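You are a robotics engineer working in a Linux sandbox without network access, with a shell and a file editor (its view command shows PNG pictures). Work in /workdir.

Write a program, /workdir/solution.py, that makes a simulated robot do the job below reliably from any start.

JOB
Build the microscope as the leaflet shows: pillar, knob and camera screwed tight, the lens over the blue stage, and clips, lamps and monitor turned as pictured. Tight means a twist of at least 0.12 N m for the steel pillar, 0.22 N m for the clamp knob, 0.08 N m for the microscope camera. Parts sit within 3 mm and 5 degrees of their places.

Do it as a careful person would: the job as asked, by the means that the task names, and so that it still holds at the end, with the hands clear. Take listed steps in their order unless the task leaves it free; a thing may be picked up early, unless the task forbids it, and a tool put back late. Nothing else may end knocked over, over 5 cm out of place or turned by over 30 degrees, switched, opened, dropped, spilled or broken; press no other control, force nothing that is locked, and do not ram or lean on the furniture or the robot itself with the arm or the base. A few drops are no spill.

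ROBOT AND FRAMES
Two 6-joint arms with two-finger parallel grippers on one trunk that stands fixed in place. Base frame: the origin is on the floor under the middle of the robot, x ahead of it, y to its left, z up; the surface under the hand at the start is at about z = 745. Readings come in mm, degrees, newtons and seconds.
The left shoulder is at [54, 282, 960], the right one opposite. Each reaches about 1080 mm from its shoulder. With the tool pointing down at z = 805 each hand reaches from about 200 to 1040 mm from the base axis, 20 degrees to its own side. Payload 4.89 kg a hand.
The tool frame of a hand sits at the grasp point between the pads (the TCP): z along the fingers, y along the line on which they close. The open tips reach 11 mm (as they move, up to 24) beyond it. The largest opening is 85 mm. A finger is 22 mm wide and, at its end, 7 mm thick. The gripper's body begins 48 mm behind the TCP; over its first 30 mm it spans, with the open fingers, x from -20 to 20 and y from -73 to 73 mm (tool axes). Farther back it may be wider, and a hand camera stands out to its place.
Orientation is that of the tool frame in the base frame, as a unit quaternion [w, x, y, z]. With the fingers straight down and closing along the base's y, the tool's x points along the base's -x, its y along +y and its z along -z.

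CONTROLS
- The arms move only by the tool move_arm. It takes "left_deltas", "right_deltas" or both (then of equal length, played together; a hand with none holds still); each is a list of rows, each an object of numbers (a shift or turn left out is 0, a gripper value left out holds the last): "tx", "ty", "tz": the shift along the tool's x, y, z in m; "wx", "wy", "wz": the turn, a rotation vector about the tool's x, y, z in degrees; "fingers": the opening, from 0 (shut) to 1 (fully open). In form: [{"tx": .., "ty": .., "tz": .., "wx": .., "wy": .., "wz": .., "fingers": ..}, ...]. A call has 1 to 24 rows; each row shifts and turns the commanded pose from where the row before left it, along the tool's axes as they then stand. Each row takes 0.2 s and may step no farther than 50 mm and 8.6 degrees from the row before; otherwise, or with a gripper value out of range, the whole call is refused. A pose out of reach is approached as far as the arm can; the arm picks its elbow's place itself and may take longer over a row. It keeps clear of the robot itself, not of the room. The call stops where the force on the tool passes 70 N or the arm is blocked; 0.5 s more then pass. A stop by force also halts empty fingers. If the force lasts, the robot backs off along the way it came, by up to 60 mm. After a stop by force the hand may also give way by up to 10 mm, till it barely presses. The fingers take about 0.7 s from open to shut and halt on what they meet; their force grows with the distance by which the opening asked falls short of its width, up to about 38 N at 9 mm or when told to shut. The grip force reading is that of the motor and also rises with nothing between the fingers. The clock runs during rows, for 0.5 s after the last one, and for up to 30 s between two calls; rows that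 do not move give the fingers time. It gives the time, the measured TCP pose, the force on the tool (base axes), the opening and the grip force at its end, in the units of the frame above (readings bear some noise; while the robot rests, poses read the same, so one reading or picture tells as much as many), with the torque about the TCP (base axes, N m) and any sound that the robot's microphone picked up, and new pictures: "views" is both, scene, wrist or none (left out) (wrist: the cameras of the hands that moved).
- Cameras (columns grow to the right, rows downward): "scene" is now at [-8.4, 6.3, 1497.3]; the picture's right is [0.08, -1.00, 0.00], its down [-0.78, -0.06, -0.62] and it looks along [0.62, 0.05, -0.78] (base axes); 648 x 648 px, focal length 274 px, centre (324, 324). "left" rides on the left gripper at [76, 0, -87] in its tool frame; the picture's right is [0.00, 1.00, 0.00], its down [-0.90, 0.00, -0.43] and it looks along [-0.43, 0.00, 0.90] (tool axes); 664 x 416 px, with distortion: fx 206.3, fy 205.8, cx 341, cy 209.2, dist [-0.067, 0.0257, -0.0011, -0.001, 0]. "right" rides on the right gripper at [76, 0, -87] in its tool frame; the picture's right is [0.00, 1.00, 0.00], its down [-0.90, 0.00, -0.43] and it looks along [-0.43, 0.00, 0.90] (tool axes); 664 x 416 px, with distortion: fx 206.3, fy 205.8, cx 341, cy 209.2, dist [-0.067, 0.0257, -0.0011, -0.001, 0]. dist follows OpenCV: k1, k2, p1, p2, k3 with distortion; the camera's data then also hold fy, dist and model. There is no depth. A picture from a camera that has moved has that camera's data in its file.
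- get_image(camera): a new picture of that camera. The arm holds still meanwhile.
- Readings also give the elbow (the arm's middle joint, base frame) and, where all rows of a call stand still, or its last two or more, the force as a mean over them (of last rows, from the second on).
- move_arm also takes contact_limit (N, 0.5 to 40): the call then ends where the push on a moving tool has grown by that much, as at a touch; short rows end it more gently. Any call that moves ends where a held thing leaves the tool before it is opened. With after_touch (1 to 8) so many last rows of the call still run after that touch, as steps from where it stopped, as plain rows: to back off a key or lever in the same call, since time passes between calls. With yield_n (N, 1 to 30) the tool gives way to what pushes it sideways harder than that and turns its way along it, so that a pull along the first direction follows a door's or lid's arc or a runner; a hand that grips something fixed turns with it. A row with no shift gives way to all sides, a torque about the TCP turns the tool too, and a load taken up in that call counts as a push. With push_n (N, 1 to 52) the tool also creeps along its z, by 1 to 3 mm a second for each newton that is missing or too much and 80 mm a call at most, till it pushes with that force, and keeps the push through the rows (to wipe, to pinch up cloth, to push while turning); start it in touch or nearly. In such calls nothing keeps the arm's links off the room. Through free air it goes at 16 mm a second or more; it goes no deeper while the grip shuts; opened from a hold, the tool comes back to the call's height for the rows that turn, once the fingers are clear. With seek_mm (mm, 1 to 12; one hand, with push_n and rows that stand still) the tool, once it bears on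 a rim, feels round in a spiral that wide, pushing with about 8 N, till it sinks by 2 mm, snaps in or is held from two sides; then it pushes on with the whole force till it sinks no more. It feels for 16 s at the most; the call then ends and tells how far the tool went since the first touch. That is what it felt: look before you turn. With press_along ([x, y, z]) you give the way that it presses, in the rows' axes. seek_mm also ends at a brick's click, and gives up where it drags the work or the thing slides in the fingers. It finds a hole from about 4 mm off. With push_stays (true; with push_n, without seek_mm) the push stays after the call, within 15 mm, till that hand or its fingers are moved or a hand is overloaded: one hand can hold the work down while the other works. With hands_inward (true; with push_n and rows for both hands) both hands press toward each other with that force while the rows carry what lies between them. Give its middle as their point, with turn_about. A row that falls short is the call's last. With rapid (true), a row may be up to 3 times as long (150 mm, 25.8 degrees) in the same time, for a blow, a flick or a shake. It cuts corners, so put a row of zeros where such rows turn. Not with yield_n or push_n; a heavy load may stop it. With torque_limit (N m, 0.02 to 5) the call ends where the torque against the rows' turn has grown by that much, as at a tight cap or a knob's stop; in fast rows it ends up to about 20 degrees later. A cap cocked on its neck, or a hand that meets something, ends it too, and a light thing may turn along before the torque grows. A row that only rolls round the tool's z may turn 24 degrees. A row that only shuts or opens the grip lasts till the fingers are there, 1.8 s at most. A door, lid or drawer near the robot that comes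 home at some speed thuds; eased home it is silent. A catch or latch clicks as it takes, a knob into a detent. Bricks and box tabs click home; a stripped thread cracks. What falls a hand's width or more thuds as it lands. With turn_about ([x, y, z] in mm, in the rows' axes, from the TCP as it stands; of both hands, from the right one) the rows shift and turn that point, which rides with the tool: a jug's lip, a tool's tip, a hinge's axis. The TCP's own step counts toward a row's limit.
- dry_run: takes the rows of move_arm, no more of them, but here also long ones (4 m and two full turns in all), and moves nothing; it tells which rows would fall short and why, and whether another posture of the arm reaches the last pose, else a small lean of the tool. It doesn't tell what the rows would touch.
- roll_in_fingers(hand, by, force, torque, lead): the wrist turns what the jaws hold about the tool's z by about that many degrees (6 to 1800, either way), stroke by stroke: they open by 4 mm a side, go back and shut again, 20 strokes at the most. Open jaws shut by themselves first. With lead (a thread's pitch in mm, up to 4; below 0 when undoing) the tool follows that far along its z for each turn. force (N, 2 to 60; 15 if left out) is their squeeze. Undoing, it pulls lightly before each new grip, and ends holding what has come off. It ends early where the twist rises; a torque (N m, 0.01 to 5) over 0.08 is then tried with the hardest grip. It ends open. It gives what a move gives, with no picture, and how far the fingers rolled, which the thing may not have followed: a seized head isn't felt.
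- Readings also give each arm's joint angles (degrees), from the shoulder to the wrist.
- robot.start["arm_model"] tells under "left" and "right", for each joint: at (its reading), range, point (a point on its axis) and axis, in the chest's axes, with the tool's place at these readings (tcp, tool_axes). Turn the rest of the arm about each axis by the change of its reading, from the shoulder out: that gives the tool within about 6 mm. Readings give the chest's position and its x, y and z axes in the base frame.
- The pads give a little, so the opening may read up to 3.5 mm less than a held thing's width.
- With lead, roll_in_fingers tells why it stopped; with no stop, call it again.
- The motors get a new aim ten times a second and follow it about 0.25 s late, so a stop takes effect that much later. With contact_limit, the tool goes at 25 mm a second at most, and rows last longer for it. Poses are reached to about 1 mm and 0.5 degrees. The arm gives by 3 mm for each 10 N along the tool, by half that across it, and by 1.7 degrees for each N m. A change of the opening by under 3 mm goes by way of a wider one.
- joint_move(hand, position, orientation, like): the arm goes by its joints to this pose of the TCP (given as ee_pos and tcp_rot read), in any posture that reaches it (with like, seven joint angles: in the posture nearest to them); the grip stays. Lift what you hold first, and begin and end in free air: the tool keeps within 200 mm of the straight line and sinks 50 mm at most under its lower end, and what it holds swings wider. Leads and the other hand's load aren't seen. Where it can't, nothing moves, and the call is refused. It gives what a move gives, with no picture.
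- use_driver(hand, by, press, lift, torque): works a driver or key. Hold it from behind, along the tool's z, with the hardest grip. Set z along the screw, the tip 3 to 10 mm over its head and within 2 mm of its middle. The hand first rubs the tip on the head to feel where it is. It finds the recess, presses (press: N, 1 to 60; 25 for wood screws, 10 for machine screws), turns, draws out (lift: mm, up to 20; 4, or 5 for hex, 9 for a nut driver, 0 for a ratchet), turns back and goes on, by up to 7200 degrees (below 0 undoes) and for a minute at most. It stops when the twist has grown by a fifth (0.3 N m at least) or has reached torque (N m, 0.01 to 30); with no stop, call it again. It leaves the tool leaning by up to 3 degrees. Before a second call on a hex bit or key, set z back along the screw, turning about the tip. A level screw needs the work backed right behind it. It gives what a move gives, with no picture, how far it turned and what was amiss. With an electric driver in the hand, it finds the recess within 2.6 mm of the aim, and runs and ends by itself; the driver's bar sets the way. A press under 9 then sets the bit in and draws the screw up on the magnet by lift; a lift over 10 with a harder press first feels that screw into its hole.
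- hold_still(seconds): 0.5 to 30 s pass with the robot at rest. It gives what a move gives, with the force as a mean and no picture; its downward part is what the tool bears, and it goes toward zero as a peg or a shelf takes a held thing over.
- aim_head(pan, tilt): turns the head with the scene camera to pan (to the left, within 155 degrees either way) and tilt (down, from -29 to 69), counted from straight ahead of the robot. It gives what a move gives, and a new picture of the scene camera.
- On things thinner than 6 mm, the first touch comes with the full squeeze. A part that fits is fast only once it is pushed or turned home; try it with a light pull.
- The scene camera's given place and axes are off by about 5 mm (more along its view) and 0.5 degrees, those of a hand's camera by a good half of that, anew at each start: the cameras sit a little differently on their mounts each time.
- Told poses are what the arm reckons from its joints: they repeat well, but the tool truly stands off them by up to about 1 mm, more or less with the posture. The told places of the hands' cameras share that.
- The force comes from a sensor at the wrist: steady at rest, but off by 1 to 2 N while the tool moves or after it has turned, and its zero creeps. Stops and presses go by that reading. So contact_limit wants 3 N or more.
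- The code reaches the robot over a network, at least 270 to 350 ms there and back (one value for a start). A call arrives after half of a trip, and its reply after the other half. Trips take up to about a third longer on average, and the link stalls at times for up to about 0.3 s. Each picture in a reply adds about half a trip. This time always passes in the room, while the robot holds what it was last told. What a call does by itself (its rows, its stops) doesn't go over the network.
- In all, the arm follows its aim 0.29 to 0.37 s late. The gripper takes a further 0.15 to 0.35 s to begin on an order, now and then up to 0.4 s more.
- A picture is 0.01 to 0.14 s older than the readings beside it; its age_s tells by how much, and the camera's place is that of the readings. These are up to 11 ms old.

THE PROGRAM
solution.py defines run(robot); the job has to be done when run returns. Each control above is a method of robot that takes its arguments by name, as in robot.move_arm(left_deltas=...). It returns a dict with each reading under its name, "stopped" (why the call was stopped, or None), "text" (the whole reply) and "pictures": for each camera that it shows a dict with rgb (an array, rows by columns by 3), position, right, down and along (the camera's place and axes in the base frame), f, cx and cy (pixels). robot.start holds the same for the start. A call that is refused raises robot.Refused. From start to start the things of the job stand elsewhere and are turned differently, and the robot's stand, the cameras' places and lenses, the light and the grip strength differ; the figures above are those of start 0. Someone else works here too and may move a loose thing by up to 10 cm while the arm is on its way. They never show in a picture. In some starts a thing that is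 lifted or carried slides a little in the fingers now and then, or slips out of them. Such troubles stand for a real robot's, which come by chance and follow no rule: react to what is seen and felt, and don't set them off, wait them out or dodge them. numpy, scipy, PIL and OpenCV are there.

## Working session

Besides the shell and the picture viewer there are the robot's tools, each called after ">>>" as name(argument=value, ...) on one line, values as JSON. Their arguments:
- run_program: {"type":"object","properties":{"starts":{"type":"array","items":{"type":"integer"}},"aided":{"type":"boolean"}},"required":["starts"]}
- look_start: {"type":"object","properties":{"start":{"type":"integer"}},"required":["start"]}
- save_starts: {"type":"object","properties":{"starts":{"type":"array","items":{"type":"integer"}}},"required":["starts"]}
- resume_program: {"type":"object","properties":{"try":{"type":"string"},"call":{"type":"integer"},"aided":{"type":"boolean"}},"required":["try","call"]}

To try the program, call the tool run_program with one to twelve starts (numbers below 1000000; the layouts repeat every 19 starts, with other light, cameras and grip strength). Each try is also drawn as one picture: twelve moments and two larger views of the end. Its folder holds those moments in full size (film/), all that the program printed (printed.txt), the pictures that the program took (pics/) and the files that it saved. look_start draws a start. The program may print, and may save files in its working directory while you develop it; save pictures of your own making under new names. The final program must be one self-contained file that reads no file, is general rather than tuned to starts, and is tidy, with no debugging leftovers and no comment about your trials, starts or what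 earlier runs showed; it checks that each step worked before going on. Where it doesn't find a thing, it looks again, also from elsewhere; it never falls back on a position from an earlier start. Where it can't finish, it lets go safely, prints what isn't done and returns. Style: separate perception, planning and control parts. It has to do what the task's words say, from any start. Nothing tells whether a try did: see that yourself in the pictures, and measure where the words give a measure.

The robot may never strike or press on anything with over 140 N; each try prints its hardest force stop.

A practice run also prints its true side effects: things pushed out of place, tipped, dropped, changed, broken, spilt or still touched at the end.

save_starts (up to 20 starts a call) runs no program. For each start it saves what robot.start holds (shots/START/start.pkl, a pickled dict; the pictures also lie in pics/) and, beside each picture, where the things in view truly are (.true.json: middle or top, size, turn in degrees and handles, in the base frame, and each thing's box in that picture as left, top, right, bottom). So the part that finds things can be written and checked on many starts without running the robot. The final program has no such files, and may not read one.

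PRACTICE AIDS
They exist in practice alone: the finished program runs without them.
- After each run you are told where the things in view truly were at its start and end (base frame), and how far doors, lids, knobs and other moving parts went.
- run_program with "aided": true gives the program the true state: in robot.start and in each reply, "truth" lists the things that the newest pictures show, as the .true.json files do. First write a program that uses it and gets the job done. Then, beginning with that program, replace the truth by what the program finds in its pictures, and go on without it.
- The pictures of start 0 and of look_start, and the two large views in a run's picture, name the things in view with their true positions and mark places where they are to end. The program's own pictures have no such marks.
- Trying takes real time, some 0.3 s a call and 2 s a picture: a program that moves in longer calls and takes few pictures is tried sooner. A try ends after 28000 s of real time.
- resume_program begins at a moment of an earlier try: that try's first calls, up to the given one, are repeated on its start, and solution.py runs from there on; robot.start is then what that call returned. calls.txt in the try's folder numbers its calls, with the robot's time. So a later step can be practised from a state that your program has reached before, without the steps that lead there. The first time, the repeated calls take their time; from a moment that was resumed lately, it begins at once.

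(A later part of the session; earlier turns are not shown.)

```bash
cd /workdir && cat src/e_*.py
```

```text
# ======================================================================================
# Perception: what stands where
# ======================================================================================

FLOOR_PLAY = np.array([16, 16, 0.001, 0.001, 0.001, 20])
LEVEL_PLAY = np.array([8, 8, 0.3, 0.01, 0.01, 15])
FREE_PLAY = np.array([8, 8, 6, 25, 25, 20])
BASE_PLAY = np.array([6, 6, 0.3, 0.001, 0.001, 4])
KEPT_PLAY = np.diag([0.2, 0.1, 0.03, 0.1, 0.3, 4])
SWINGS = np.diag([0, 0, 0, 0, 10, 12])[4:]
WIDE_SEARCH = (7, 5, 4, 3, 2, 1.5)
WIDEST_SEARCH = (14, 10) + WIDE_SEARCH
POSSIBLE, CERTAIN = 0.22, 0.42      # scores of a thing's likeness


@dataclass(eq=False)
class Thing(Body):
    kind: Kind = None
    slot: Slot = None       # where it is built in
    score: float = 0.0      # how well the last views of it agreed with its pose
    proven: bool = False    # whether it has been seen on its seat
    tight: bool = False
    set_downs: int = 0
    swivels: int = 0
    mishaps: int = 0

    def at(self, pose):
        return Body(self.shape, pose)

    def seated_play(self, rise, yaw):
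        aside, tilt = self.kind.play
        return np.array([aside, aside, rise, tilt, tilt, yaw * bool(self.kind.period)])


def thing_of(kind, pose):
    return Thing(kind.shape, pose, kind)


def canonical(kind, pose):
    """Among the poses that look the same, the one whose z and y axes point most nearly up."""
    if kind.reversible and pose[2, 2] < 0:
        pose = pose @ turn(180 * X, kind.shape.middle * Z)
    if abs(pose[2, 2]) < 0.999:
        pose = pose @ kind.spin_near(heading(pose[2, :2]) - 90)
    return pose


def rocked(body):
    """The body's pose, tipped either way about its two level main axes so that its ends move by a finger's width."""
    spread = (body.skin() - body.middle) * [1, 1, 0]
    return [turn(sign * axis * min(25, 550 / np.abs(np.cross(axis, spread)).max()), body.middle) @ body.pose
            for axis in np.linalg.eigh(spread.T @ spread)[1].T[1:] for sign in (-1, 1)]


def visible_share(body, view, others):
    return view.sees(carry(body.pose, thinned(body.shape.skin, 23)), others).mean()


def best_views(body, views, others, count=4):
    near = sorted(views, key=lambda view: norm(view.eye - body.middle))[:3 * count]
    worth = {view: (visible_share(body, view, others) / max(norm(view.eye - body.middle), 170)) ** 2 for view in near}
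    best = sorted(near, key=worth.get, reverse=True)[:count]
    return [view for view in best if worth[view] >= 0.12 * worth[best[0]]]


def colour_at(view, colour, points, others):
    """How well those of the points that the view sees show a colour, from 0 to 1."""
    return sample(colours_of(view)[colour], view.project(points)[None])[0][view.sees(points, others)] / 255


def colour_match(body, views, others):
    """How well the visible parts of a body show their colours."""
    matches = []
    for solid, skin in zip(body.shape.solids, body.shape.skins):
        if solid.colour:
            points = thinned(skin, 24)
            points = carry(body.pose, points + 2.5 * unit(skin.mean(0) - points))
            seen = [colour_at(view, solid.colour, points, others) for view in views]
            matches.append(max(np.concatenate(seen + [[0.4] * 2]).mean(), 0.3 if solid.colour == "steel" else 0.05))
    return float(np.exp(np.log(matches).mean()))


def resemblance(kind, body, views, others):
    return agreement(body, views, others) / kind.clarity * np.sqrt(colour_match(body, views, others))


def screen_faces_backward(monitor, views, others):
    """Whether the side of the monitor that should be its dark screen looks like its white back."""
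    vote = 0.0
    for view in views:
        side = unit(view.eye - monitor.middle) @ monitor.pose[:3, 1]
        face = [(x, 8.5 * np.sign(side), z) for x in range(-40, 41, 10) for z in (72, 84, 96)]
        vote += side * abs(side) * (colour_at(view, "white", carry(monitor.pose, face), others) - 0.2).sum()
    return vote < 0


class World:
    """The table in its corner of the room, and the things on it."""

    def __init__(self, overview):
        learn_table_colour([overview])
        rough = candidates(TABLE, Evidence([overview], (100, -900), (1250, 900), 8), [0], 1)[0][1]
        pose = fit(Body(TABLE.shape, rough), [overview], FLOOR_PLAY).pose
        self.table = thing_of(TABLE, frame(pose[:3, 0] * np.sign(pose[0, 0]), Z, [*pose[:2, 3], TABLE_HEIGHT]))
        self.things = [thing_of(BASE, self.table.pose)]

    def all_of(self, *kinds):
        return [thing for thing in self.things if thing.kind in kinds]

    @property
    def base(self):
        return self.all_of(BASE)[0]

    @property
    def boards(self):
        return self.all_of(*HOLDERS)

    @property
    def floors(self):
        return [self.table] + self.all_of(BASE, *HOLDERS)

    @property
    def assembly(self):
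        return [self.base] + [thing for thing in self.things if thing.slot]

    @property
    def loose_parts(self):
        return [thing for thing in self.things if thing.kind.grips and not thing.slot]

    def loose(self, kind):
        return [thing for thing in self.loose_parts if thing.kind is kind]

    def missing(self):
        """The kinds of the parts whose places are not known."""
        kinds = [slot.kind for slot in LEAFLET_STEPS]
        return [kind for kind in SEARCH_ORDER for _ in range(kinds.count(kind) - len(self.all_of(kind)))]

    def built_in(self, slot):
        return next((thing for thing in self.things if thing.slot is slot), None)

    def seat(self, slot):
        """Where a slot's part belongs, given where its host is."""
        host = self.all_of(slot.host)[0].pose
        return (host if slot.host.period else frame(self.base.pose[:3, 0], Z, host[:3, 3])) @ slot.seat

    def around(self, thing, reach=160):
        return [other for other in self.things
                if other is not thing and norm(other.middle - thing.middle) < reach + other.shape.reach]

    def screens(self, thing):
        """The things that may hide this one."""
        return [other for other in self.around(thing) if other.kind not in HOLDERS]

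    def table_area(self):
        skin = self.table.skin()
        return skin.min(0) - 30, skin.max(0) + 10

    def floor_heights(self, points, grown=0.0):
        """The height of the table, board, rail or base under each point."""
        heights = np.full(len(points), TABLE_HEIGHT)
        for floor in self.floors:
            for solid in (solid for solid in floor.shape.solids if isinstance(solid, Block)):
                pose = floor.pose @ solid.pose
                over = (np.abs(carry(inverse(pose), points)[:, :2]) < solid.half[:2] + grown).all(1)
                heights[over] = np.maximum(heights[over], pose[2, 3] + solid.half[2])
        return heights

    def laid_flat(self, kind, pose):
        """The nearest pose in which the part lies flat on what is under it."""
        pose = canonical(kind, pose)
        rest = max(kind.rests, key=lambda r: r[2, :3] @ pose[2, :3])
        pose = swing(pose[:3, :3] @ rest[2, :3], Z, carry(pose, kind.shape.middle)) @ pose
        skin = carry(pose, kind.shape.skin)
        return shift(z=-(skin[:, 2] - self.floor_heights(skin, -1.5)).min()) @ pose

    def likeness(self, thing, pose, views, others):
        """How much the views look like this part at this pose; nothing if another thing is already there."""
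        body, core = thing.at(pose), carry(pose, thing.shape.core)
        if any(np.mean(other.distance(core) < 0) > 0.25 for other in self.around(thing)):
            return 0.0
        shown = min(1, sum(visible_share(body, view, others) for view in views) / min(len(views) * 0.6, 1.5))
        return np.sqrt(shown) * resemblance(thing.kind, body, views, others)

    def may_lean(self, thing, others):
        skin = thing.skin()
        return np.ptp(self.floor_heights(skin, 4)) > 2 or any(other.distance(skin).min() < 3 for other in others)

    def recognise(self, thing, views):
        """Fits a loose part where it is thought to be, and scores it. It lies flat unless the views show it to lean."""
        kind, others = thing.kind, self.screens(thing)
        views = best_views(thing, views, others)

        def fits_from(pose):
            level = fit(thing.at(pose), views, LEVEL_PLAY, others, searches=WIDE_SEARCH[:2])
            free = fit(level, views, FREE_PLAY, others, searches=WIDE_SEARCH[1:])
            flat = fit(thing.at(self.laid_flat(kind, free.pose)), views, LEVEL_PLAY, others, searches=WIDE_SEARCH[2:])
            leans = np.ptp((free.skin() - flat.skin())[:, 2]) > 7 and self.may_lean(flat, others)
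            doubts = (flat, 0), (free, 0.03 if leans else 0.12)
            return [(self.likeness(thing, body.pose, views, others) - doubt + 0.02 * (body.pose[2, 2] > 0.7), body.pose)
                    for body, doubt in doubts]

        def improve(starts):
            before = thing.score
            for score, pose in itertools.chain(*[fits_from(start) for start in starts]):
                if score > thing.score:
                    thing.score, thing.pose = score, canonical(kind, pose)
            return thing.score > before + 0.02

        thing.score = 0.0
        improve([thing.pose])
        for _ in range(3):
            starts = [thing.pose @ twin for twin in kind.twins]
            starts += rocked(thing) if self.may_lean(thing, others) else []
            if thing.score < 0.6 * POSSIBLE or not improve(starts):
                break
        if kind is MONITOR and screen_faces_backward(thing, views, others):
            thing.pose = thing.pose @ turn(180 * Z)
        return thing

    def guesses(self, kind, evidence):
        """Rough poses for a part: on its peg, on the table or what lies on it, and fallen on the built-in focus arm."""
        for board in self.boards:
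            if HOLDERS[board.kind][0] is kind:
                yield from (board.pose @ turn(angle * Z) @ HOLDERS[board.kind][1] for angle in (0, 180))
        ranked = candidates(kind, evidence, (0, 10, 19), 7 + len(kind.rests))
        yield from (pose for rough, pose in ranked if rough > 0.5 * ranked[0][0])
        for perch in (thing for thing in self.all_of(FOCUS_ARM) if thing.slot):
            aloft = Evidence(evidence.views, perch.middle - 110, perch.middle + 110, 2.5, self.carried_by(perch)[1:])
            yield from (pose for _, pose in candidates(kind, aloft, [perch.middle[2] + 4 - TABLE_HEIGHT], 3))

    def find(self, kind, evidence, refuted):
        """The likeliest part of this kind among what the evidence leaves unexplained, or None."""
        tried = []
        for pose in self.guesses(kind, evidence):
            tried.append(self.recognise(thing_of(kind, pose), evidence.views))
            if any(guess.kind is kind and norm(guess.middle - tried[-1].middle) < 12 for guess in refuted):
                tried[-1].score *= 0.6
            if tried[-1].score > CERTAIN + 0.05:
                break
        return max((thing for thing in tried if thing.score > POSSIBLE), key=lambda thing: thing.score, default=None)

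    def take_stock(self, views, refuted=()):
        """Adds those of the missing parts that the views seem to show, and gives them."""
        found, evidence = [], None
        for kind in self.missing():
            if evidence is None or found and kind in (PILLAR, KNOB, CLIP):
                known = [Body(t.shape.fittings, t.pose) if t in self.floors else t for t in self.things]
                evidence = Evidence(views, *self.table_area(), 2.5, known)
            thing = self.find(kind, evidence, refuted)
            if thing:
                self.things.append(thing)
                found.append(thing)
                self.turn_board_to(thing)
        return found

    def turn_board_to(self, thing):
        """A board looks alike both ways round, but for the part that stands on its peg."""
        for board in self.boards:
            kind, peg = HOLDERS[board.kind]
            turned = board.pose @ turn(180 * Z)
            if kind is thing.kind and gap(turned @ peg, thing.pose)[0] < gap(board.pose @ peg, thing.pose)[0]:
                board.pose = turned

    def read_overview(self, view):
        """Forgets the loose parts, and roughly places leaflet, base and boards by a picture of the head's camera."""
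        evidence = Evidence([view], *self.table_area(), 5)
        leaflet, base = (fit(Body(kind.shape.slab, candidates(kind, evidence, [0], 1)[0][1]), [view], FLOOR_PLAY)
                         for kind in (LEAFLET, BASE))
        self.things = [thing_of(LEAFLET, leaflet.pose), *self.assembly]
        if len(self.assembly) == 1:
            self.base.pose = base.pose
        for _, pose in candidates(PEG_BOARD, evidence, [0], 12):
            if len(self.boards) < len(HOLDERS) and all(gap(pose, board.pose)[0] > 220 for board in self.boards):
                self.things.append(thing_of(PEG_BOARD, pose))

    def sharpen(self, thing, views):
        """Tells by nearer views just where a large thing is and, of a board, which one it is."""
        views = views if thing is self.table else best_views(thing, views, ())
        fits = {kind: fit(Body(kind.shape.slab, thing.pose), views, FLOOR_PLAY, searches=WIDEST_SEARCH)
                for kind in (HOLDERS if thing.kind in HOLDERS else [thing.kind])}
        thing.kind = max(fits, key=lambda kind: agreement(fits[kind], views))
        thing.shape = thing.kind.shape
        self.move(thing, fits[thing.kind].pose)

    def locate_base(self, views):
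        """Finds the base within a hand's width of where it was thought to be, by its outline and then by its pins."""
        base, play, poses = self.base, np.array([3, 3, 2, 0.01, 0.01, 1]), []
        shifts = [shift(x, y) for x, y in itertools.product(range(-90, 91, 30), repeat=2) if np.hypot(x, y) < 100]
        starts = [aside @ turn(yaw * Z, base.middle) @ base.pose for aside in shifts for yaw in (0, 90)]
        slabs = [fit(Body(base.shape.slab, pose), views, FLOOR_PLAY, searches=WIDEST_SEARCH) for pose in starts]
        for slab in sorted(slabs, key=lambda body: -agreement(body, views, slack=2.5)):
            if len(poses) < 30 and all(max(gap(slab.pose, pose)) > 3 for pose in poses):
                poses += [slab.pose, turn(180 * Z, slab.middle) @ slab.pose]

        def likeness(pose):
            self.move(base, pose)
            bodies = [Body(base.shape.fittings, pose), Body(base.shape.slab, pose), *self.assembly[1:]]
            return sum(agreement(fit(body, views, play), views) for body in bodies)

        self.move(base, max(poses, key=likeness))

    def carried_by(self, host):
        """A part of the assembly with all that is built on it."""
        return [host] + [rider for thing in self.things if thing.slot and thing.slot.host is host.kind
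                         for rider in self.carried_by(thing)]

    def move(self, host, pose):
        motion = pose @ inverse(host.pose)
        for thing in self.carried_by(host):
            thing.pose = motion @ thing.pose

    def confirm(self, thing, views):
        """Refits a loose part without turning it over, and scores it by the newest view."""
        others = self.screens(thing)
        play = LEVEL_PLAY * [1, 1, 1, 1, 1, bool(thing.kind.period) or abs(thing.pose[2, 2]) < 0.9]
        thing.pose = fit(thing, views, play, others).pose
        shown = visible_share(thing, views[-1], others) > 0.4
        thing.score = agreement(thing, views[-1:] if shown else views, others, slack=1.8) / thing.kind.clarity

    def track(self, thing, views):
        """Refits a part of the assembly, and before it those that it stands on."""
        if thing.slot:
            self.track(self.all_of(thing.slot.host)[0], views)
        group = self.carried_by(thing)
        others = [other for other in self.screens(thing) if other not in group]
        play, searches = (thing.seated_play(0.1, 3), (4, 3, 2, 1.5)) if thing.slot else (BASE_PLAY, WIDE_SEARCH)
        self.move(thing, motion_to_fit(group, views, play, others, thing.pose, searches) @ thing.pose)
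        thing.score = agreement(thing, views, self.screens(thing)) / thing.kind.clarity

    def track_seated(self, thing, views):
        """Fits a part that should be on its seat, but may be turned, stand too high or lie askew."""
        others, group = self.screens(thing), self.carried_by(thing)
        host = self.all_of(thing.slot.host)[0]
        on_host = inverse(host.pose) @ thing.pose
        self.things = [other for other in self.things if other not in group]
        self.track(host, views)
        self.things += group
        starts = [host.pose @ on_host @ turn(yaw * Z) for yaw in ((0, -20, 20, -40, 40) if thing.kind.period else (0,))]
        starts.append(frame(starts[0][:3, 0], Z, [*self.seat(thing.slot)[:2, 3], starts[0][2, 3]]))
        fits = [fit(thing.at(pose), views, thing.seated_play(0.8, 12), others, pose, WIDE_SEARCH) for pose in starts]
        seated = max(fits, key=lambda body: agreement(body, views, others))
        beside = [shift(*carry(turn(bearing * Z), (6, 0, 2))) @ starts[0] for bearing in range(0, 360, 60)]
        beside *= bool(agreement(seated, views, others) < CERTAIN + 0.15)
        askew = [fit(thing.at(pose), views, FREE_PLAY / 3, others, searches=WIDE_SEARCH)
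                 for pose in [seated.pose] + beside]
        best = max([seated] + askew, key=lambda body: agreement(body, views, others) + 0.12 * (body is seated))
        thing.score = resemblance(thing.kind, best, views, others)
        self.move(thing, best.pose)

    def gone_from(self, view):
        """The loose parts that this view would show plainly if they were still in their places."""
        gone = []
        for thing in self.loose_parts:
            others = self.screens(thing)
            if 90 < norm(thing.middle - view.eye) < 330 and visible_share(thing, view, others) > 0.85:
                refitted = fit(thing, [view], LEVEL_PLAY / 4, others)
                if agreement(refitted, [view], others) < POSSIBLE * thing.kind.clarity:
                    gone.append(thing)
        return gone


def pose_in_hand(load, grip, view):
    """Where a held part is: just where it was gripped, unless the view shows that it slid. Sets its score.

    One view hardly tells distance, so only slides downward and across the line of sight are tried.
    """
    axis, end, hand = load.pose[:3, :3] @ grip.axis, carry(load.pose, grip.a), view.hand.pose
    pinch = end + axis * np.clip((carry(hand, 12 * Z) - end) @ axis, 0, grip.length)
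    axes = frame(np.cross(hand[:3, 1], axis), axis, pinch)
    down, across = (np.r_[5 * unit(way @ axes[:3, :3] * [1, 0, 1]), ORIGIN]
                    for way in (-Z, np.cross(pinch - view.eye, hand[:3, 1])))
    kept, swings = (KEPT_PLAY, SWINGS) if load.kind.period else (KEPT_PLAY[:-1], SWINGS[:-1])

    def slid(step, way):
        start = load.at(axes @ twist(step) @ inverse(axes) @ load.pose)
        return fit(start, [view], np.vstack([kept, swings, way]), axes=axes, searches=WIDE_SEARCH)

    def merit(body):
        moved = carry(body.pose @ inverse(load.pose), pinch) - pinch
        swung = angle_between(body.pose[:3, :3] @ grip.axis, axis)
        oddness = 0.025 * norm(moved * [1, 1, 0.2 if moved[2] < 0 else 1]) + 0.012 * swung
        return agreement(body, [view]) - min(oddness, 0.15)

    best = fit(load, [view], kept, axes=axes, searches=(3, 2, 1.5))
    for scales in ((0.1, 1, -1), (2, -2, 3, -3, 4.5, -4.5)):
        tried = [slid(scale * step, way) for scale in scales
                 for step, way in ((down, down), (across, across), *((spin, across) for spin in swings))]
        best = max([best] + tried, key=lambda body: merit(body) + 0.04 * (body is best))
        load.score = agreement(best, [view]) / load.kind.clarity
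        if load.score > CERTAIN:
            break
    return best.pose
```

```bash
cd /workdir && cat dev/trap.py dev/t_trap.py dev/e5.py; cat dev/R.py; cat dev/ed.py
```

```text
exec(open('/workdir/dev/R.py').read()); exec(open('/workdir/dev/fake.py').read())
def stage(run,kind):
    for n in cks_of(run)[1:]:
        job=checkpoint(run,n); i=[s.kind for s in LEAFLET_STEPS].index(kind)+(kind in (CLIP,LAMP))
        if all(not job.fault(s) for s in LEAFLET_STEPS[:i]) and job.world.loose(kind) and not job.lookout.active.load: return job,LEAFLET_STEPS[i],n
def drop(job,kind,rng):
    W=job.world; th=W.loose(kind)[0]
    while True:
        rest=kind.rests[rng.integers(len(kind.rests))] if kind not in (WASHER,PLATE) else UPRIGHT
        if kind in (LAMP,PILLAR,SLEEVE,LENS,MONITOR) and abs(rest[2,2])>0.5: continue
        p=W.base.pose@shift(rng.uniform(-75,75),rng.uniform(-70,120),40)@turn(rng.uniform(0,360)*Z)@laid(kind,rest)
        th.pose=shift(z=W.base.pose[2,3]+19-carry(p,kind.shape.skin)[:,2].min())@p
        if norm((th.middle-W.base.pose[:3,3])[:2])<33: th.pose=shift(z=6)@th.pose
        if all(o.distance(th.skin()).min()>-0.3 for o in W.things if o is not th): return th
def can_take(job,th,without):
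    W=job.world; F=job.fitter; keep=W.things; W.things=[t for t in keep if not (t.slot and t.kind in without)]
    try: return bool(F.workable(transfers(th,holds_of(th,th.kind.grips,W),F.spaces(th),lambda a,h:[(0,th.pose)]),th,3))
    finally: W.things=keep
exec(open('/workdir/dev/trap.py').read())
rng=np.random.default_rng(1)
for run in ARGS:
  for kind in (CLIP,LAMP,PILLAR,SLEEVE,WASHER,KNOB,LENS,CAMERA):
    job,slot,n=stage(run,kind); res=''; t0=time.time()
    for i in range(14):
        th=drop(job,kind,rng)
        for k,w in zip('.LAC',((),(LAMP,),(LAMP,FOCUS_ARM,LENS),(LAMP,FOCUS_ARM,LENS,CLIP))):
            if can_take(job,th,w): res+=k; break
        else: res+='X'
        if time.time()-t0>60: break
    _print(run,kind.name,res,'%.0fs'%(time.time()-t0),flush=True)

# practice only: lets go of chosen parts in mid-carry
_DROPS={85:[PILLAR,KNOB],87:[MONITOR,WASHER],76:[FOCUS_ARM,LENS],88:[WASHER,MONITOR,PLATE],90:[PILLAR,LENS,LAMP],78:[FOCUS_ARM,KNOB,CLIP],79:[SLEEVE,CAMERA,MONITOR],113:[WASHER,PILLAR,CAMERA]}
try: _no=int(_os.getcwd().split('start')[-1])
except ValueError: _no=0
_drops=list(_DROPS.get(_no,[])); _rng=np.random.default_rng(_no); _follow=Arm.follow
def _xfollow(arm,poses,**k):
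    if arm.load and arm.load.kind in _drops and _sys._getframe(2).f_code.co_name=='go':
        _drops.remove(arm.load.kind); n=int(_rng.uniform(0,0.7)*len(poses))
        _follow(arm,poses[:n+1],**k); _say('!! DROP',arm.load.kind.name,arm.load.middle)
        arm.set_fingers(arm.hold.width+6); arm.set_fingers(arm.hold.width-12); arm.send([{}]*2); arm.check_load()
    return _follow(arm,poses,**k)
Arm.follow=_xfollow
# usage: exec(open('/workdir/dev/R.py').read())
import sys,os,time
ARGS=sys.argv[1:]; sys.argv=['x']
exec(open('/workdir/dev/replay.py').read().split("if __name__")[0]); exec(open('/workdir/dev/why.py').read())
cv2.setNumThreads(1)
class Refused(Exception): pass
def pics_of(run,a=0,b=1e9): return [n for f in sorted(glob.glob(folder(run)+'/rec/*.pkl')) for n in [int(f[-8:-4])] if a<=n<=b and os.path.getsize(f)>6e4]
def cks_of(run): return [int(f[-8:-4]) for f in sorted(glob.glob(folder(run)+'/ck/*.pkl'))]
def truth_of(run,N):
    T=[]
    for n in N:
        for t in pickle.load(open(f'{folder(run)}/rec/{n:04d}.pkl','rb')).get('truth') or []:
            if not any(u['name']==t['name'] and norm(np.subtract(u['centre'],t['centre']))<5 for u in T): T.append(t)
    return T
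def survey_of(run):
    n=cks_of(run)[0]; job=checkpoint(run,n); N=pics_of(run,1,n)[1:15]
    return job,[view_at(run,k,job) for k in N],truth_of(run,N)
def show(ims,cols=4,f='/tmp/a.png'): cv2.imwrite(f,mosaic(ims,cols))
import glob
def P(p): return glob.glob('/workdir/src/'+p+'_*.py')[0] if len(p)==1 else p
def sub(p,a,b,n=1):
    p=P(p); s=open(p).read(); assert a in s,(p,a); open(p,'w').write(s.replace(a,b) if n==0 else s.replace(a,b,n))
def span(p,a,b,new):
    p=P(p); s=open(p).read(); i=s.index(a); j=s.index(b,i) if b else len(s); open(p,'w').write(s[:i]+new+s[j:])
```

```bash
cd /workdir && cat src/j_*.py src/g_*.py
```

```text
# ======================================================================================
# Control: moving about and looking
# ======================================================================================

REST_HEIGHT, SURVEY_HEIGHT = TABLE_HEIGHT + 300, TABLE_HEIGHT + 215
LIKELY = 0.30       # the least likeness of a part seen from near by


class Lookout:
    """Moves the arms about the table, one at a time, and keeps the world up to date with what their cameras see."""

    def __init__(self, robot):
        self.robot, self.head = robot, Camera()
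        self.arms = [Arm(robot, side) for side in ("left", "right")]
        self.world = World(View(robot.start["pictures"]["scene"], self.head))
        self.head_place = np.array(robot.start["pictures"]["scene"]["position"])
        self.active = None
        self.base_just_found = False    # then it does not matter if a tilted hand hides it

    def table_place(self, arm, ahead, outward):
        x, y, _ = self.world.table.pose[:3, 3]
        return max(x + ahead, 380), y + outward * np.sign(arm.kinematics.foot[1])

    def rest_pose(self, arm):
        return pointing_down((*self.table_place(arm, -150, 390), REST_HEIGHT))

    def arm_cost(self, arm, place):
        return side_cost(self.world, arm, place) + 0.3 * (arm is not self.active)

    def arm_for(self, place):
        return min(self.arms, key=lambda arm: self.arm_cost(arm, place) - 9 * bool(arm.load))

    def space(self, arm, without=None):
        """The free space for an arm while the other one rests."""
        bodies = [thing for thing in self.world.things if thing not in (arm.load, without)]
        bodies += [Body(other.hand.shape, self.rest_pose(other)) for other in self.arms if other is not arm]
        return Space(arm.kinematics, self.world.table, bodies)

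    def use(self, arm):
        """Sends the arm that was at work to its rest, unless it is this one."""
        if self.active not in (arm, None):
            self.go(self.active, [self.rest_pose(self.active)])
        self.active = arm

    def go(self, arm, goals):
        """Takes the tool to the first of the goals to which there is a clear path that the arm can follow."""
        self.use(arm)
        space, droop = self.space(arm), DROOP if arm.load else 0
        choices = (space.paths(arm.aimed, goal, arm.carried, droop) for goal in itertools.islice(goals, 8))
        paths, unchecked = itertools.tee(corners for choice in choices for corners in itertools.islice(choice, 5))
        corners = next(itertools.chain(filter(arm.can_reach, paths), unchecked), None)
        if not corners:
            raise Mishap("there is no clear path")
        arm.haven = None
        arm.travel(corners)
        arm.haven = corners[-1]

    def look(self, arm):
        view = arm.picture(self.world.floors)
        if arm.load:
            view.load = arm.load.at(arm.load.pose)
        return view

    def look_down(self, arm, place, yaw, height=SURVEY_HEIGHT):
        """A view from above a place, higher up if the assembly or the load is tall."""
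        top = max(thing.skin()[:, 2].max() for thing in self.world.assembly)
        pose = pointing_down((*place[:2], max(height, top + 40 + arm.carried[:, 2].max())), yaw)
        self.go(arm, [shift(-0.5 * rise, 0, rise) @ pose for rise in range(0, 160, 30)])
        return self.look(arm)

    def sweep(self, arm, yaw=0.0):
        """Views of the arm's half of the table, from the outside in."""
        places = (-160, 390), (70, 390), (70, 130), (-160, 130)
        return [self.look_down(arm, self.table_place(arm, *place), yaw) for place in places]

    def views_of_base(self, arm):
        return [self.look_down(arm, self.world.base.middle, yaw, SURVEY_HEIGHT - 30) for yaw in (-100, 0, 100)]

    def overview(self):
        self.use(None)
        sight = self.world.table.pose[:3, 3] - self.head_place
        reply = self.robot.aim_head(pan=heading(sight), tilt=angle_between(sight, Z) - 90)
        return View(reply["pictures"]["scene"], self.head)

    def wake(self):
        for arm in self.arms:
            arm.travel([shift(z=max(0, REST_HEIGHT - arm.pose[2, 3])) @ arm.pose, self.rest_pose(arm)])

    def survey(self):
        """Finds everything on the table. The first survey also learns how the hands' cameras sit."""
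        world, views = self.world, []
        world.read_overview(self.overview())
        for arm in self.arms[::-1]:
            own = self.sweep(arm) + self.views_of_base(arm)
            if not views:
                world.locate_base(own[-3:])
            if arm.camera.table_colour is None:
                learn_table_colour(own)
                if not views:
                    calibrate(own[-4:], world.base)
                    world.locate_base(own[-3:])
                seen_at = calibrate(own[-4:], world.base)
                if not views:
                    world.base.pose = shift(z=TABLE_HEIGHT - seen_at[2, 3]) @ seen_at
                arm.camera.bias = shift(*(world.base.pose - seen_at)[:3, 3])
            world.track(world.base, own[-3:])
            views += own
        for thing in [world.table] + world.all_of(LEAFLET, *HOLDERS):
            world.sharpen(thing, views)
        self.search(views)

    def views_of(self, thing, count):
        """Close views of a thing from different sides."""
        arm, views = self.arm_for(thing.middle), []
        for _ in range(count):
            eyes = [view.eye for view in views]
            self.go(arm, viewpoints(self.space(arm), arm.carried, thing, self.world.screens(thing), eyes, arm.aimed))
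            views.append(self.look(arm))
        return views

    def examine(self, thing):
        """Looks closely at a loose part and refits it. Gives the views."""
        views = self.views_of(thing, 2)
        self.world.recognise(thing, views)
        return views

    def take_stock(self, views, refuted):
        """Finds missing parts in the views and checks the doubtful ones from near by; those views are added."""
        for _ in range(3):
            count = len(refuted)
            for thing in self.world.take_stock(views, refuted):
                if thing.score < CERTAIN:
                    guess = replace(thing, score=0)
                    views += self.examine(thing)
                    if thing.score < LIKELY:
                        self.world.things.remove(thing)
                        refuted += [guess, thing]
            if len(refuted) == count:
                break

    def further_views(self, near):
        """Sets of new views: round a place, then all over the table and from other sides."""
        if near is not None:
            low, high = self.world.table_area()
            centre = np.clip(near[:2], low[:2] + 130, high[:2] - 130)
            yield [self.look_down(self.arm_for(near), centre, yaw) for yaw in (-80, 80)]
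        for yaw in (0, 70, -70)[near is None:]:
            for arm in sorted(self.arms, key=lambda arm: arm is not self.active):
                yield self.sweep(arm, yaw)

    def search(self, views, near=None, refuted=()):
        """Looks for the missing parts till all are found. In the end, the best of the doubtful finds have to do."""
        world, refuted, more = self.world, list(refuted), self.further_views(near)
        for new in itertools.chain([[]] * (near is None and bool(views)), more):
            views = list(views)[-14:] + new
            self.take_stock(views, refuted)
            if not world.missing():
                return
        for thing in sorted(refuted, key=lambda thing: -thing.score):
            if thing.score > POSSIBLE and thing.kind in world.missing():
                world.things.append(thing)

    def lose(self, things, views=(), refuted=()):
        """Forgets where these parts were and searches for them."""
        self.world.things = [thing for thing in self.world.things if thing not in things]
        self.search(views, things[0].middle, refuted)

    def make_sure_of_base(self):
        """To be called when the base has been tracked: if the views did not show it, it is looked for anew."""
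        if self.world.base.score > LIKELY:
            self.base_just_found = False
        elif not self.base_just_found:
            views = self.views_of_base(self.active)
            self.world.locate_base(views)
            self.world.track(self.world.base, views)
            self.base_just_found = self.world.base.score > LIKELY
            raise Mishap("the base was not to be seen in its place")


# ======================================================================================
# Planning: free space, paths and viewpoints
# ======================================================================================

ROOMY = 12.0        # clearance beyond which more is no better
WALL_GAP = 24       # how far the arm may reach over the table's far and left edges, where the walls are
CEILING = TABLE_HEIGHT + 430
DROOP = 25          # how much lower a load may come to hang if it swings in the fingers


def pointing_down(position, yaw=0.0):
    return shift(*position) @ turn(yaw * Z) @ POINTING_DOWN


def risen(pose):
    """The pose, raised above the things on the table."""
    return shift(z=np.clip(TABLE_HEIGHT + 230 - pose[2, 3], 1, 160)) @ pose


def balls(points, radius):
    return np.column_stack([points, np.broadcast_to(radius, len(points))])


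@lru_cache(maxsize=None)
def hand_balls(opening):
    """The hand's skin in the tool's frame, with a margin that grows from the finger tips to the wrist."""
    points = np.vstack([gripper_shape(opening).skin, WRIST.skin])
    points = points[(points[:, 2] > -25) | (np.arange(len(points)) % 3 == 0)]
    return balls(points, 5 * ramp(points[:, 2], -10, -110))


class Space:
    """The free space for one arm: above the table, off the walls and between the bodies."""

    def __init__(self, kinematics, table, bodies):
        self.kinematics, self.table = kinematics, table
        self.boxes = [(body, skin.min(0), skin.max(0)) for body in bodies for skin in [body.skin()]]

    def room_for(self, points, radii):
        local = carry(inverse(self.table.pose), points)
        walls = self.table.shape.high[:2] + WALL_GAP
        room = min(ROOMY, *((free - radii).min() for free in (local[:, 2], *(walls - local[:, :2]).T)))
        lows, highs = points.T - radii, points.T + radii
        lowest, highest = lows.min(1), highs.max(1)
        for body, low, high in self.boxes:
            if np.maximum(low - highest, lowest - high).max() < room:
                near = ((highs > low[:, None] - room) & (lows < high[:, None] + room)).all(0)
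                room = (body.distance(points[near]) - radii[near]).min(initial=room)
        return room

    def room(self, tool, carried):
        """The least clearance of the arm and of the balls that its tool carries."""
        links = self.kinematics.links(tool)
        if links is None:
            return -np.inf
        return min(self.room_for(links[:, :3], links[:, 3]), self.room_for(carry(tool, carried[:, :3]), carried[:, 3]))

    def is_clear(self, corners, carried, margin, leaving=False):
        """Whether the way by these corners keeps the margin; when leaving a tight place, it may gain it bit by bit."""
        at_start = min(self.room(corners[0], carried) - 0.6, 0.5 * margin) if leaving else margin
        for a, b in zip(corners, corners[1:]):
            for pose in self.kinematics.route(a, b, 8 if leaving else 16, 12):
                gained = 0.012 * margin * max(0.0, norm(pose[:3, 3] - corners[0][:3, 3]) - 25)
                if not self.room(pose, carried) > min(margin, at_start + gained):
                    return False
        return True

    def way_out(self, tool, carried, *margins):
        """Corners from the pose to one from which the tool can rise: itself, or a step aside from what overhangs."""
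        steps = [(0, -length * tool[:3, 2]) for length in (35, 80)]
        steps += [(rise, carry(turn(bearing * Z), (length, 0, rise)))
                  for rise in (22, 5) for length in (35, 80) for bearing in range(0, 360, 45)]
        ways = [[tool]] + [[tool, shift(z=rise) @ tool, shift(*step) @ tool] for rise, step in steps]
        return next((corners for margin in margins for corners in ways
                     if self.is_clear(corners + [risen(corners[-1])], carried, margin, leaving=True)), None)

    def crossings(self, start, goal):
        """Ways from above one pose to above another, lowest first: straight, by open air, or with the tool righted."""
        for height in np.arange(min(max(start[2, 3], goal[2, 3]), CEILING - 1), CEILING, 30):
            a, b = (shift(z=height - pose[2, 3]) @ pose for pose in (start, goal))
            open_air = pointing_down((max(self.table.pose[0, 3] - 170, 450), (a[1, 3] + b[1, 3]) / 2, height))
            righted = [self.kinematics.rolled(pose[:3, 3], -Z, self.kinematics.roll_of(pose)) for pose in (a, b)]
            yield [a, b]
            yield [a, open_air, b]
            yield [risen(start), *righted, risen(goal)]
            yield [risen(start), open_air, risen(goal)]
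        yield [risen(start), risen(goal)]

    def paths(self, start, goal, carried, droop=0):
        """The corners of clear paths that go up, across and down, roomiest first. From a tight start they may graze."""
        back = self.way_out(goal, carried, 10, 3, 0.5)
        if out := back and self.way_out(start, carried, 10, 3, 0, -4):
            for margin, sags in [(10, (droop, 0))] * bool(droop) + [(10, (0,)), (3, (0,))]:
                for across in self.crossings(out[-1], back[-1]):
                    if all(self.is_clear([shift(z=-sag) @ pose for pose in across], carried, margin) for sag in sags):
                        yield out[1:] + across + back[::-1]


def viewpoints(space, carried, body, screens, eyes, start):
    """Poses of the tool for a close look at a body, best first: unhidden, near, and unlike the earlier eyes."""
    points, options = carry(body.pose, thinned(body.shape.skin, 23)), []
    for yaw, height, back in itertools.product(range(0, 360, 30), (75, 115, 165, 230, 300), (0, 45)):
        tool = pointing_down((*body.middle[:2], points[:, 2].max() + height), yaw) @ shift(x=-back)
        eye = carry(tool, HAND_CAMERA)
        hidden = np.any([other.hides(points, eye, -0.3) for other in screens], axis=0).mean()
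        alike = max((ramp(angle_between(eye - body.middle, other - body.middle), 45, 0) for other in eyes), default=0)
        rolling = abs(space.kinematics.roll_of(tool) - 0.7 * space.kinematics.roll_of(start))
        options.append((height / 150 + back / 200 + 4 * hidden + 2 * alike + rolling / 300, tool))
    return (tool for _, tool in sorted(options, key=lambda option: option[0])
            if abs(space.kinematics.roll_of(tool)) < 165 and space.room(tool, carried) >= ROOMY)
```

```bash
cd /workdir && cat src/i_*.py; cat runs/035_start141/printed.txt; echo; cat runs/035_start144/printed.txt; ls runs/035_start141 | head; ls runs | tail -40 | tr '\n' ' '; df -h /workdir | tail -1
```

```text
# ======================================================================================
# Control: one arm
# ======================================================================================

MOST_ROWS = 24
LONGEST_STEP, WIDEST_TURN = 45.0, 8.4


class Mishap(Exception):
    """A step went otherwise than planned."""


class Impasse(Mishap):
    """Trying again would not help."""


class Slip(Mishap):
    """The held part has left the fingers."""


def row_between(a, b):
    change = inverse(a) @ b
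    return dict(zip(("tx", "ty", "tz", "wx", "wy", "wz"), map(float, [*change[:3, 3] / 1000, *rotvec_of(change)])))


class Arm:
    """Moves one arm. Rows count from the commanded pose, which the robot doesn't tell, so `aim` keeps track of it."""

    def __init__(self, robot, side):
        self.robot, self.side = robot, side
        self.kinematics = Kinematics(robot.start["arm_model"][side], np.array(robot.start["chest position"]))
        self.camera = Camera()
        self.load, self.hold = None, None
        self.haven = None       # the last pose in free air, to go back to after a mishap
        self.note(robot.start)
        self.aim = self.told

    def note(self, reply):
        w, x, y, z = reply[f"{self.side}_tcp_rot"]
        rotvec = Rotation.from_quat([x, y, z, w]).as_rotvec(degrees=True)
        self.told = shift(*reply[f"{self.side}_ee_pos"]) @ turn(rotvec)
        self.opening = reply[f"{self.side}_opening"]
        self.force, self.torque = (np.array(reply[f"{self.side}_{name}"]) for name in ("wrist_force", "torque"))

    @property
    def pose(self):
        return self.camera.bias @ self.told

    @property
    def aimed(self):
        return self.camera.bias @ self.aim

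    @property
    def hand(self):
        return Body(gripper_shape(round(self.opening)), self.pose)

    @property
    def carried(self):
        """Balls, in the tool's frame, that cover the hand and its load."""
        load = [balls(carry(inverse(self.hold.tool), self.load.shape.skin), 0)] if self.load else []
        return np.vstack([hand_balls(round(self.opening))] + load)

    def send(self, rows, **options):
        reply = self.robot.move_arm(**{f"{self.side}_deltas": rows}, **options)
        self.note(reply)
        if self.load:
            self.load.pose = self.pose @ inverse(self.hold.tool)
        return reply

    def check_load(self):
        if self.load and self.opening < self.hold.width - min(6, self.hold.width * 0.7):
            raise Slip(f"the {self.load.kind.name} slipped out of the fingers")

    def follow(self, poses, **options):
        """Sends the tool through the poses, and tells whether it got to the last one without a touch."""
        aims = [self.aim]
        for pose in poses:
            aims += between(aims[-1], inverse(self.camera.bias) @ pose, LONGEST_STEP, WIDEST_TURN)
        for first in range(0, len(aims) - 1, MOST_ROWS):
            stretch = aims[first:first + MOST_ROWS + 1]
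            reply = self.send([row_between(a, b) for a, b in zip(stretch, stretch[1:])], **options)
            stop, self.aim = reply["stopped"], stretch[-1]
            if stop and "row's line" in stop:
                line = [pose for a, b in zip(stretch, stretch[1:]) for pose in [a] + between(a, b, 0.1, 0.1)]
                self.aim = min(line, key=lambda pose: norm((pose - self.told) * [50, 50, 50, 1]))
            elif stop:
                self.aim = self.told
            if stop and "asked" in stop:
                return False
            if stop:
                self.send([{}] * 4)
            self.check_load()
            if stop:
                raise Mishap(stop)
            if "out of reach" in reply["text"] and max(gap(self.aim, self.told)) > 4:
                self.haven = self.camera.bias @ stretch[0]
                raise Mishap("a pose was out of reach")
        return True

    def travel(self, corners, step=35.0):
        """Goes by the corners through free air. The longer the way, the more the aim is corrected by the readings."""
        poses = [self.aimed]
        for corner in corners:
            if max(gap(poses[-1], corner)) > 0.3:
                poses += self.kinematics.route(poses[-1], corner, step)
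        self.follow(poses[1:] + poses[-1:])
        length = sum(gap(a, b)[0] for a, b in zip(poses, poses[1:]))
        error, share = inverse(self.aim) @ self.told, 0.35 + 0.55 * ramp(length, 30, 300)
        self.aim = self.aim @ shift(*share * error[:3, 3]) @ turn(0.35 * rotvec_of(error))

    def creep(self, goal, step, force=5.0):
        """Goes straight toward the goal till something is touched; tells whether it got there."""
        return self.follow(between(self.aimed, goal, step, 2.0), contact_limit=force)

    def set_fingers(self, *openings):
        self.send([{"fingers": float(np.clip(opening / FULL_OPENING, 0, 1))} for opening in openings] + [{}])

    def pinch(self, width):
        """Shuts the fingers gently, and tells whether they met something of this width."""
        self.set_fingers(*(width + spare for spare in (3.5, 0, -4, -12)))
        self.send([{}])
        return -min(4.5, 0.7 * width) < self.opening - width < 2.5

    def seek(self, force):
        """Feels round for the hole under the load and pushes the load into it."""
        down = [float(part) for part in -self.pose[2, :3]]
        self.send([{}] * 4, push_n=force, seek_mm=3.5, press_along=down)
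        self.aim = self.told
        self.check_load()

    def roll(self, angle, thread):
        """Screws what is between the fingers, and tells whether it came tight."""
        reply = self.robot.roll_in_fingers(hand=self.side, by=angle, force=30, torque=thread.torque,
                                           lead=float(np.copysign(thread.pitch, angle)))
        self.note(reply)
        self.aim = self.told
        if reply["stopped"] and "twist" not in reply["stopped"]:
            raise Mishap(reply["stopped"])
        return bool(reply["stopped"])

    def press_and_twist(self, force):
        """Turns what the fingers hold by a little while bearing on it, and gives the wrist's torque at the end."""
        self.send([{"wz": 1.5}] * 20, push_n=force, push_stays=True)
        self.aim = self.told
        return self.torque[2]

    def can_reach(self, corners):
        """Asks the robot whether the arm gets to these poses without meeting itself."""
        poses = [self.aimed]
        for corner in corners:
            if max(gap(poses[-1], corner)) > 0.3:
                poses += self.kinematics.route(poses[-1], corner, 400, 100)[2:-3] + [corner]
        rows = [row_between(a, b) for a, b in zip(poses, poses[1:])][:MOST_ROWS] or [{}]
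        return "fall short" not in self.robot.dry_run(**{f"{self.side}_deltas": rows})["text"]

    def picture(self, floors):
        picture = self.send([{}], views="wrist")["pictures"][self.side]
        self.check_load()
        return View(picture, self.camera, Body(self.hand.shape, self.told), floors)
Mishap: the stage clip slid in the fingers.
Mishap: the stage clip slipped out of the fingers.
The steel pillar is tight at 0.20 N m.
Mishap: the brass washer slipped out of the fingers.
Mishap: the brass washer was not on its seat.
Mishap: there is no way to take the brass washer.
Mishap: there is no way to take the brass washer.
Mishap: there is no way to take the brass washer.
Mishap: there is no way to take the brass washer.
Mishap: there is no way to take the brass washer.
Mishap: there is no way to take the brass washer.
Mishap: there is no way to take the brass washer.
Mishap: there is no way to take the brass washer.
Mishap: there is no way to take the brass washer.
Mishap: there is no way to take the brass washer.
Mishap: there is no way to take the brass washer.
Not done: the brass washer is not in its place.
Not done: the clamp knob is not in its place.
Not done: the zoom lens is not in its place.
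Not done: the microscope camera is not in its place.
Not done: the small monitor is not in its place.

Mishap: the fingers did not close on the stage plate as they should.
Mishap: the stage clip was not where it had been seen.
The steel pillar is tight at 0.20 N m.
Mishap: the spacer sleeve slipped out of the fingers.
The clamp knob is tight at 0.37 N m.
Mishap: the microscope camera slipped out of the fingers.
Mishap: the microscope camera slipped out of the fingers.
Mishap: there is no way to take the microscope camera.
Mishap: the microscope camera was not where it had been seen.
Mishap: there is no way to take the microscope camera.
Mishap: there is no way to take the microscope camera.
Mishap: there is no way to take the microscope camera.
Mishap: the microscope camera does not find its thread.
Mishap: the microscope camera does not find its thread.
Mishap: the microscope camera does not find its thread.
Mishap: the microscope camera does not find its thread.
Mishap: the fingers met something on their way round the microscope camera.
Not done: the microscope camera is not tight.
Not done: the small monitor is not in its place.
calls.txt
film
film.png
pics
printed.txt
solution.py
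025_start117 025_start118 025_start119 025_start120 025_start122 026_start121 026_start123 026_start124 026_start125 026_start126 026_start127 026_start128 026_start129 027_start125 028_start125 029_start125 030_start125 031_start125 032_start125 033_start130 033_start131 033_start132 033_start133 033_start134 033_start135 033_start136 033_start137 033_start138 033_start139 034_start136 035_start140 035_start141 035_start142 035_start143 035_start144 035_start145 035_start146 035_start147 035_start148 035_start155 /dev/vda        252G   13G   69G  16% /
```

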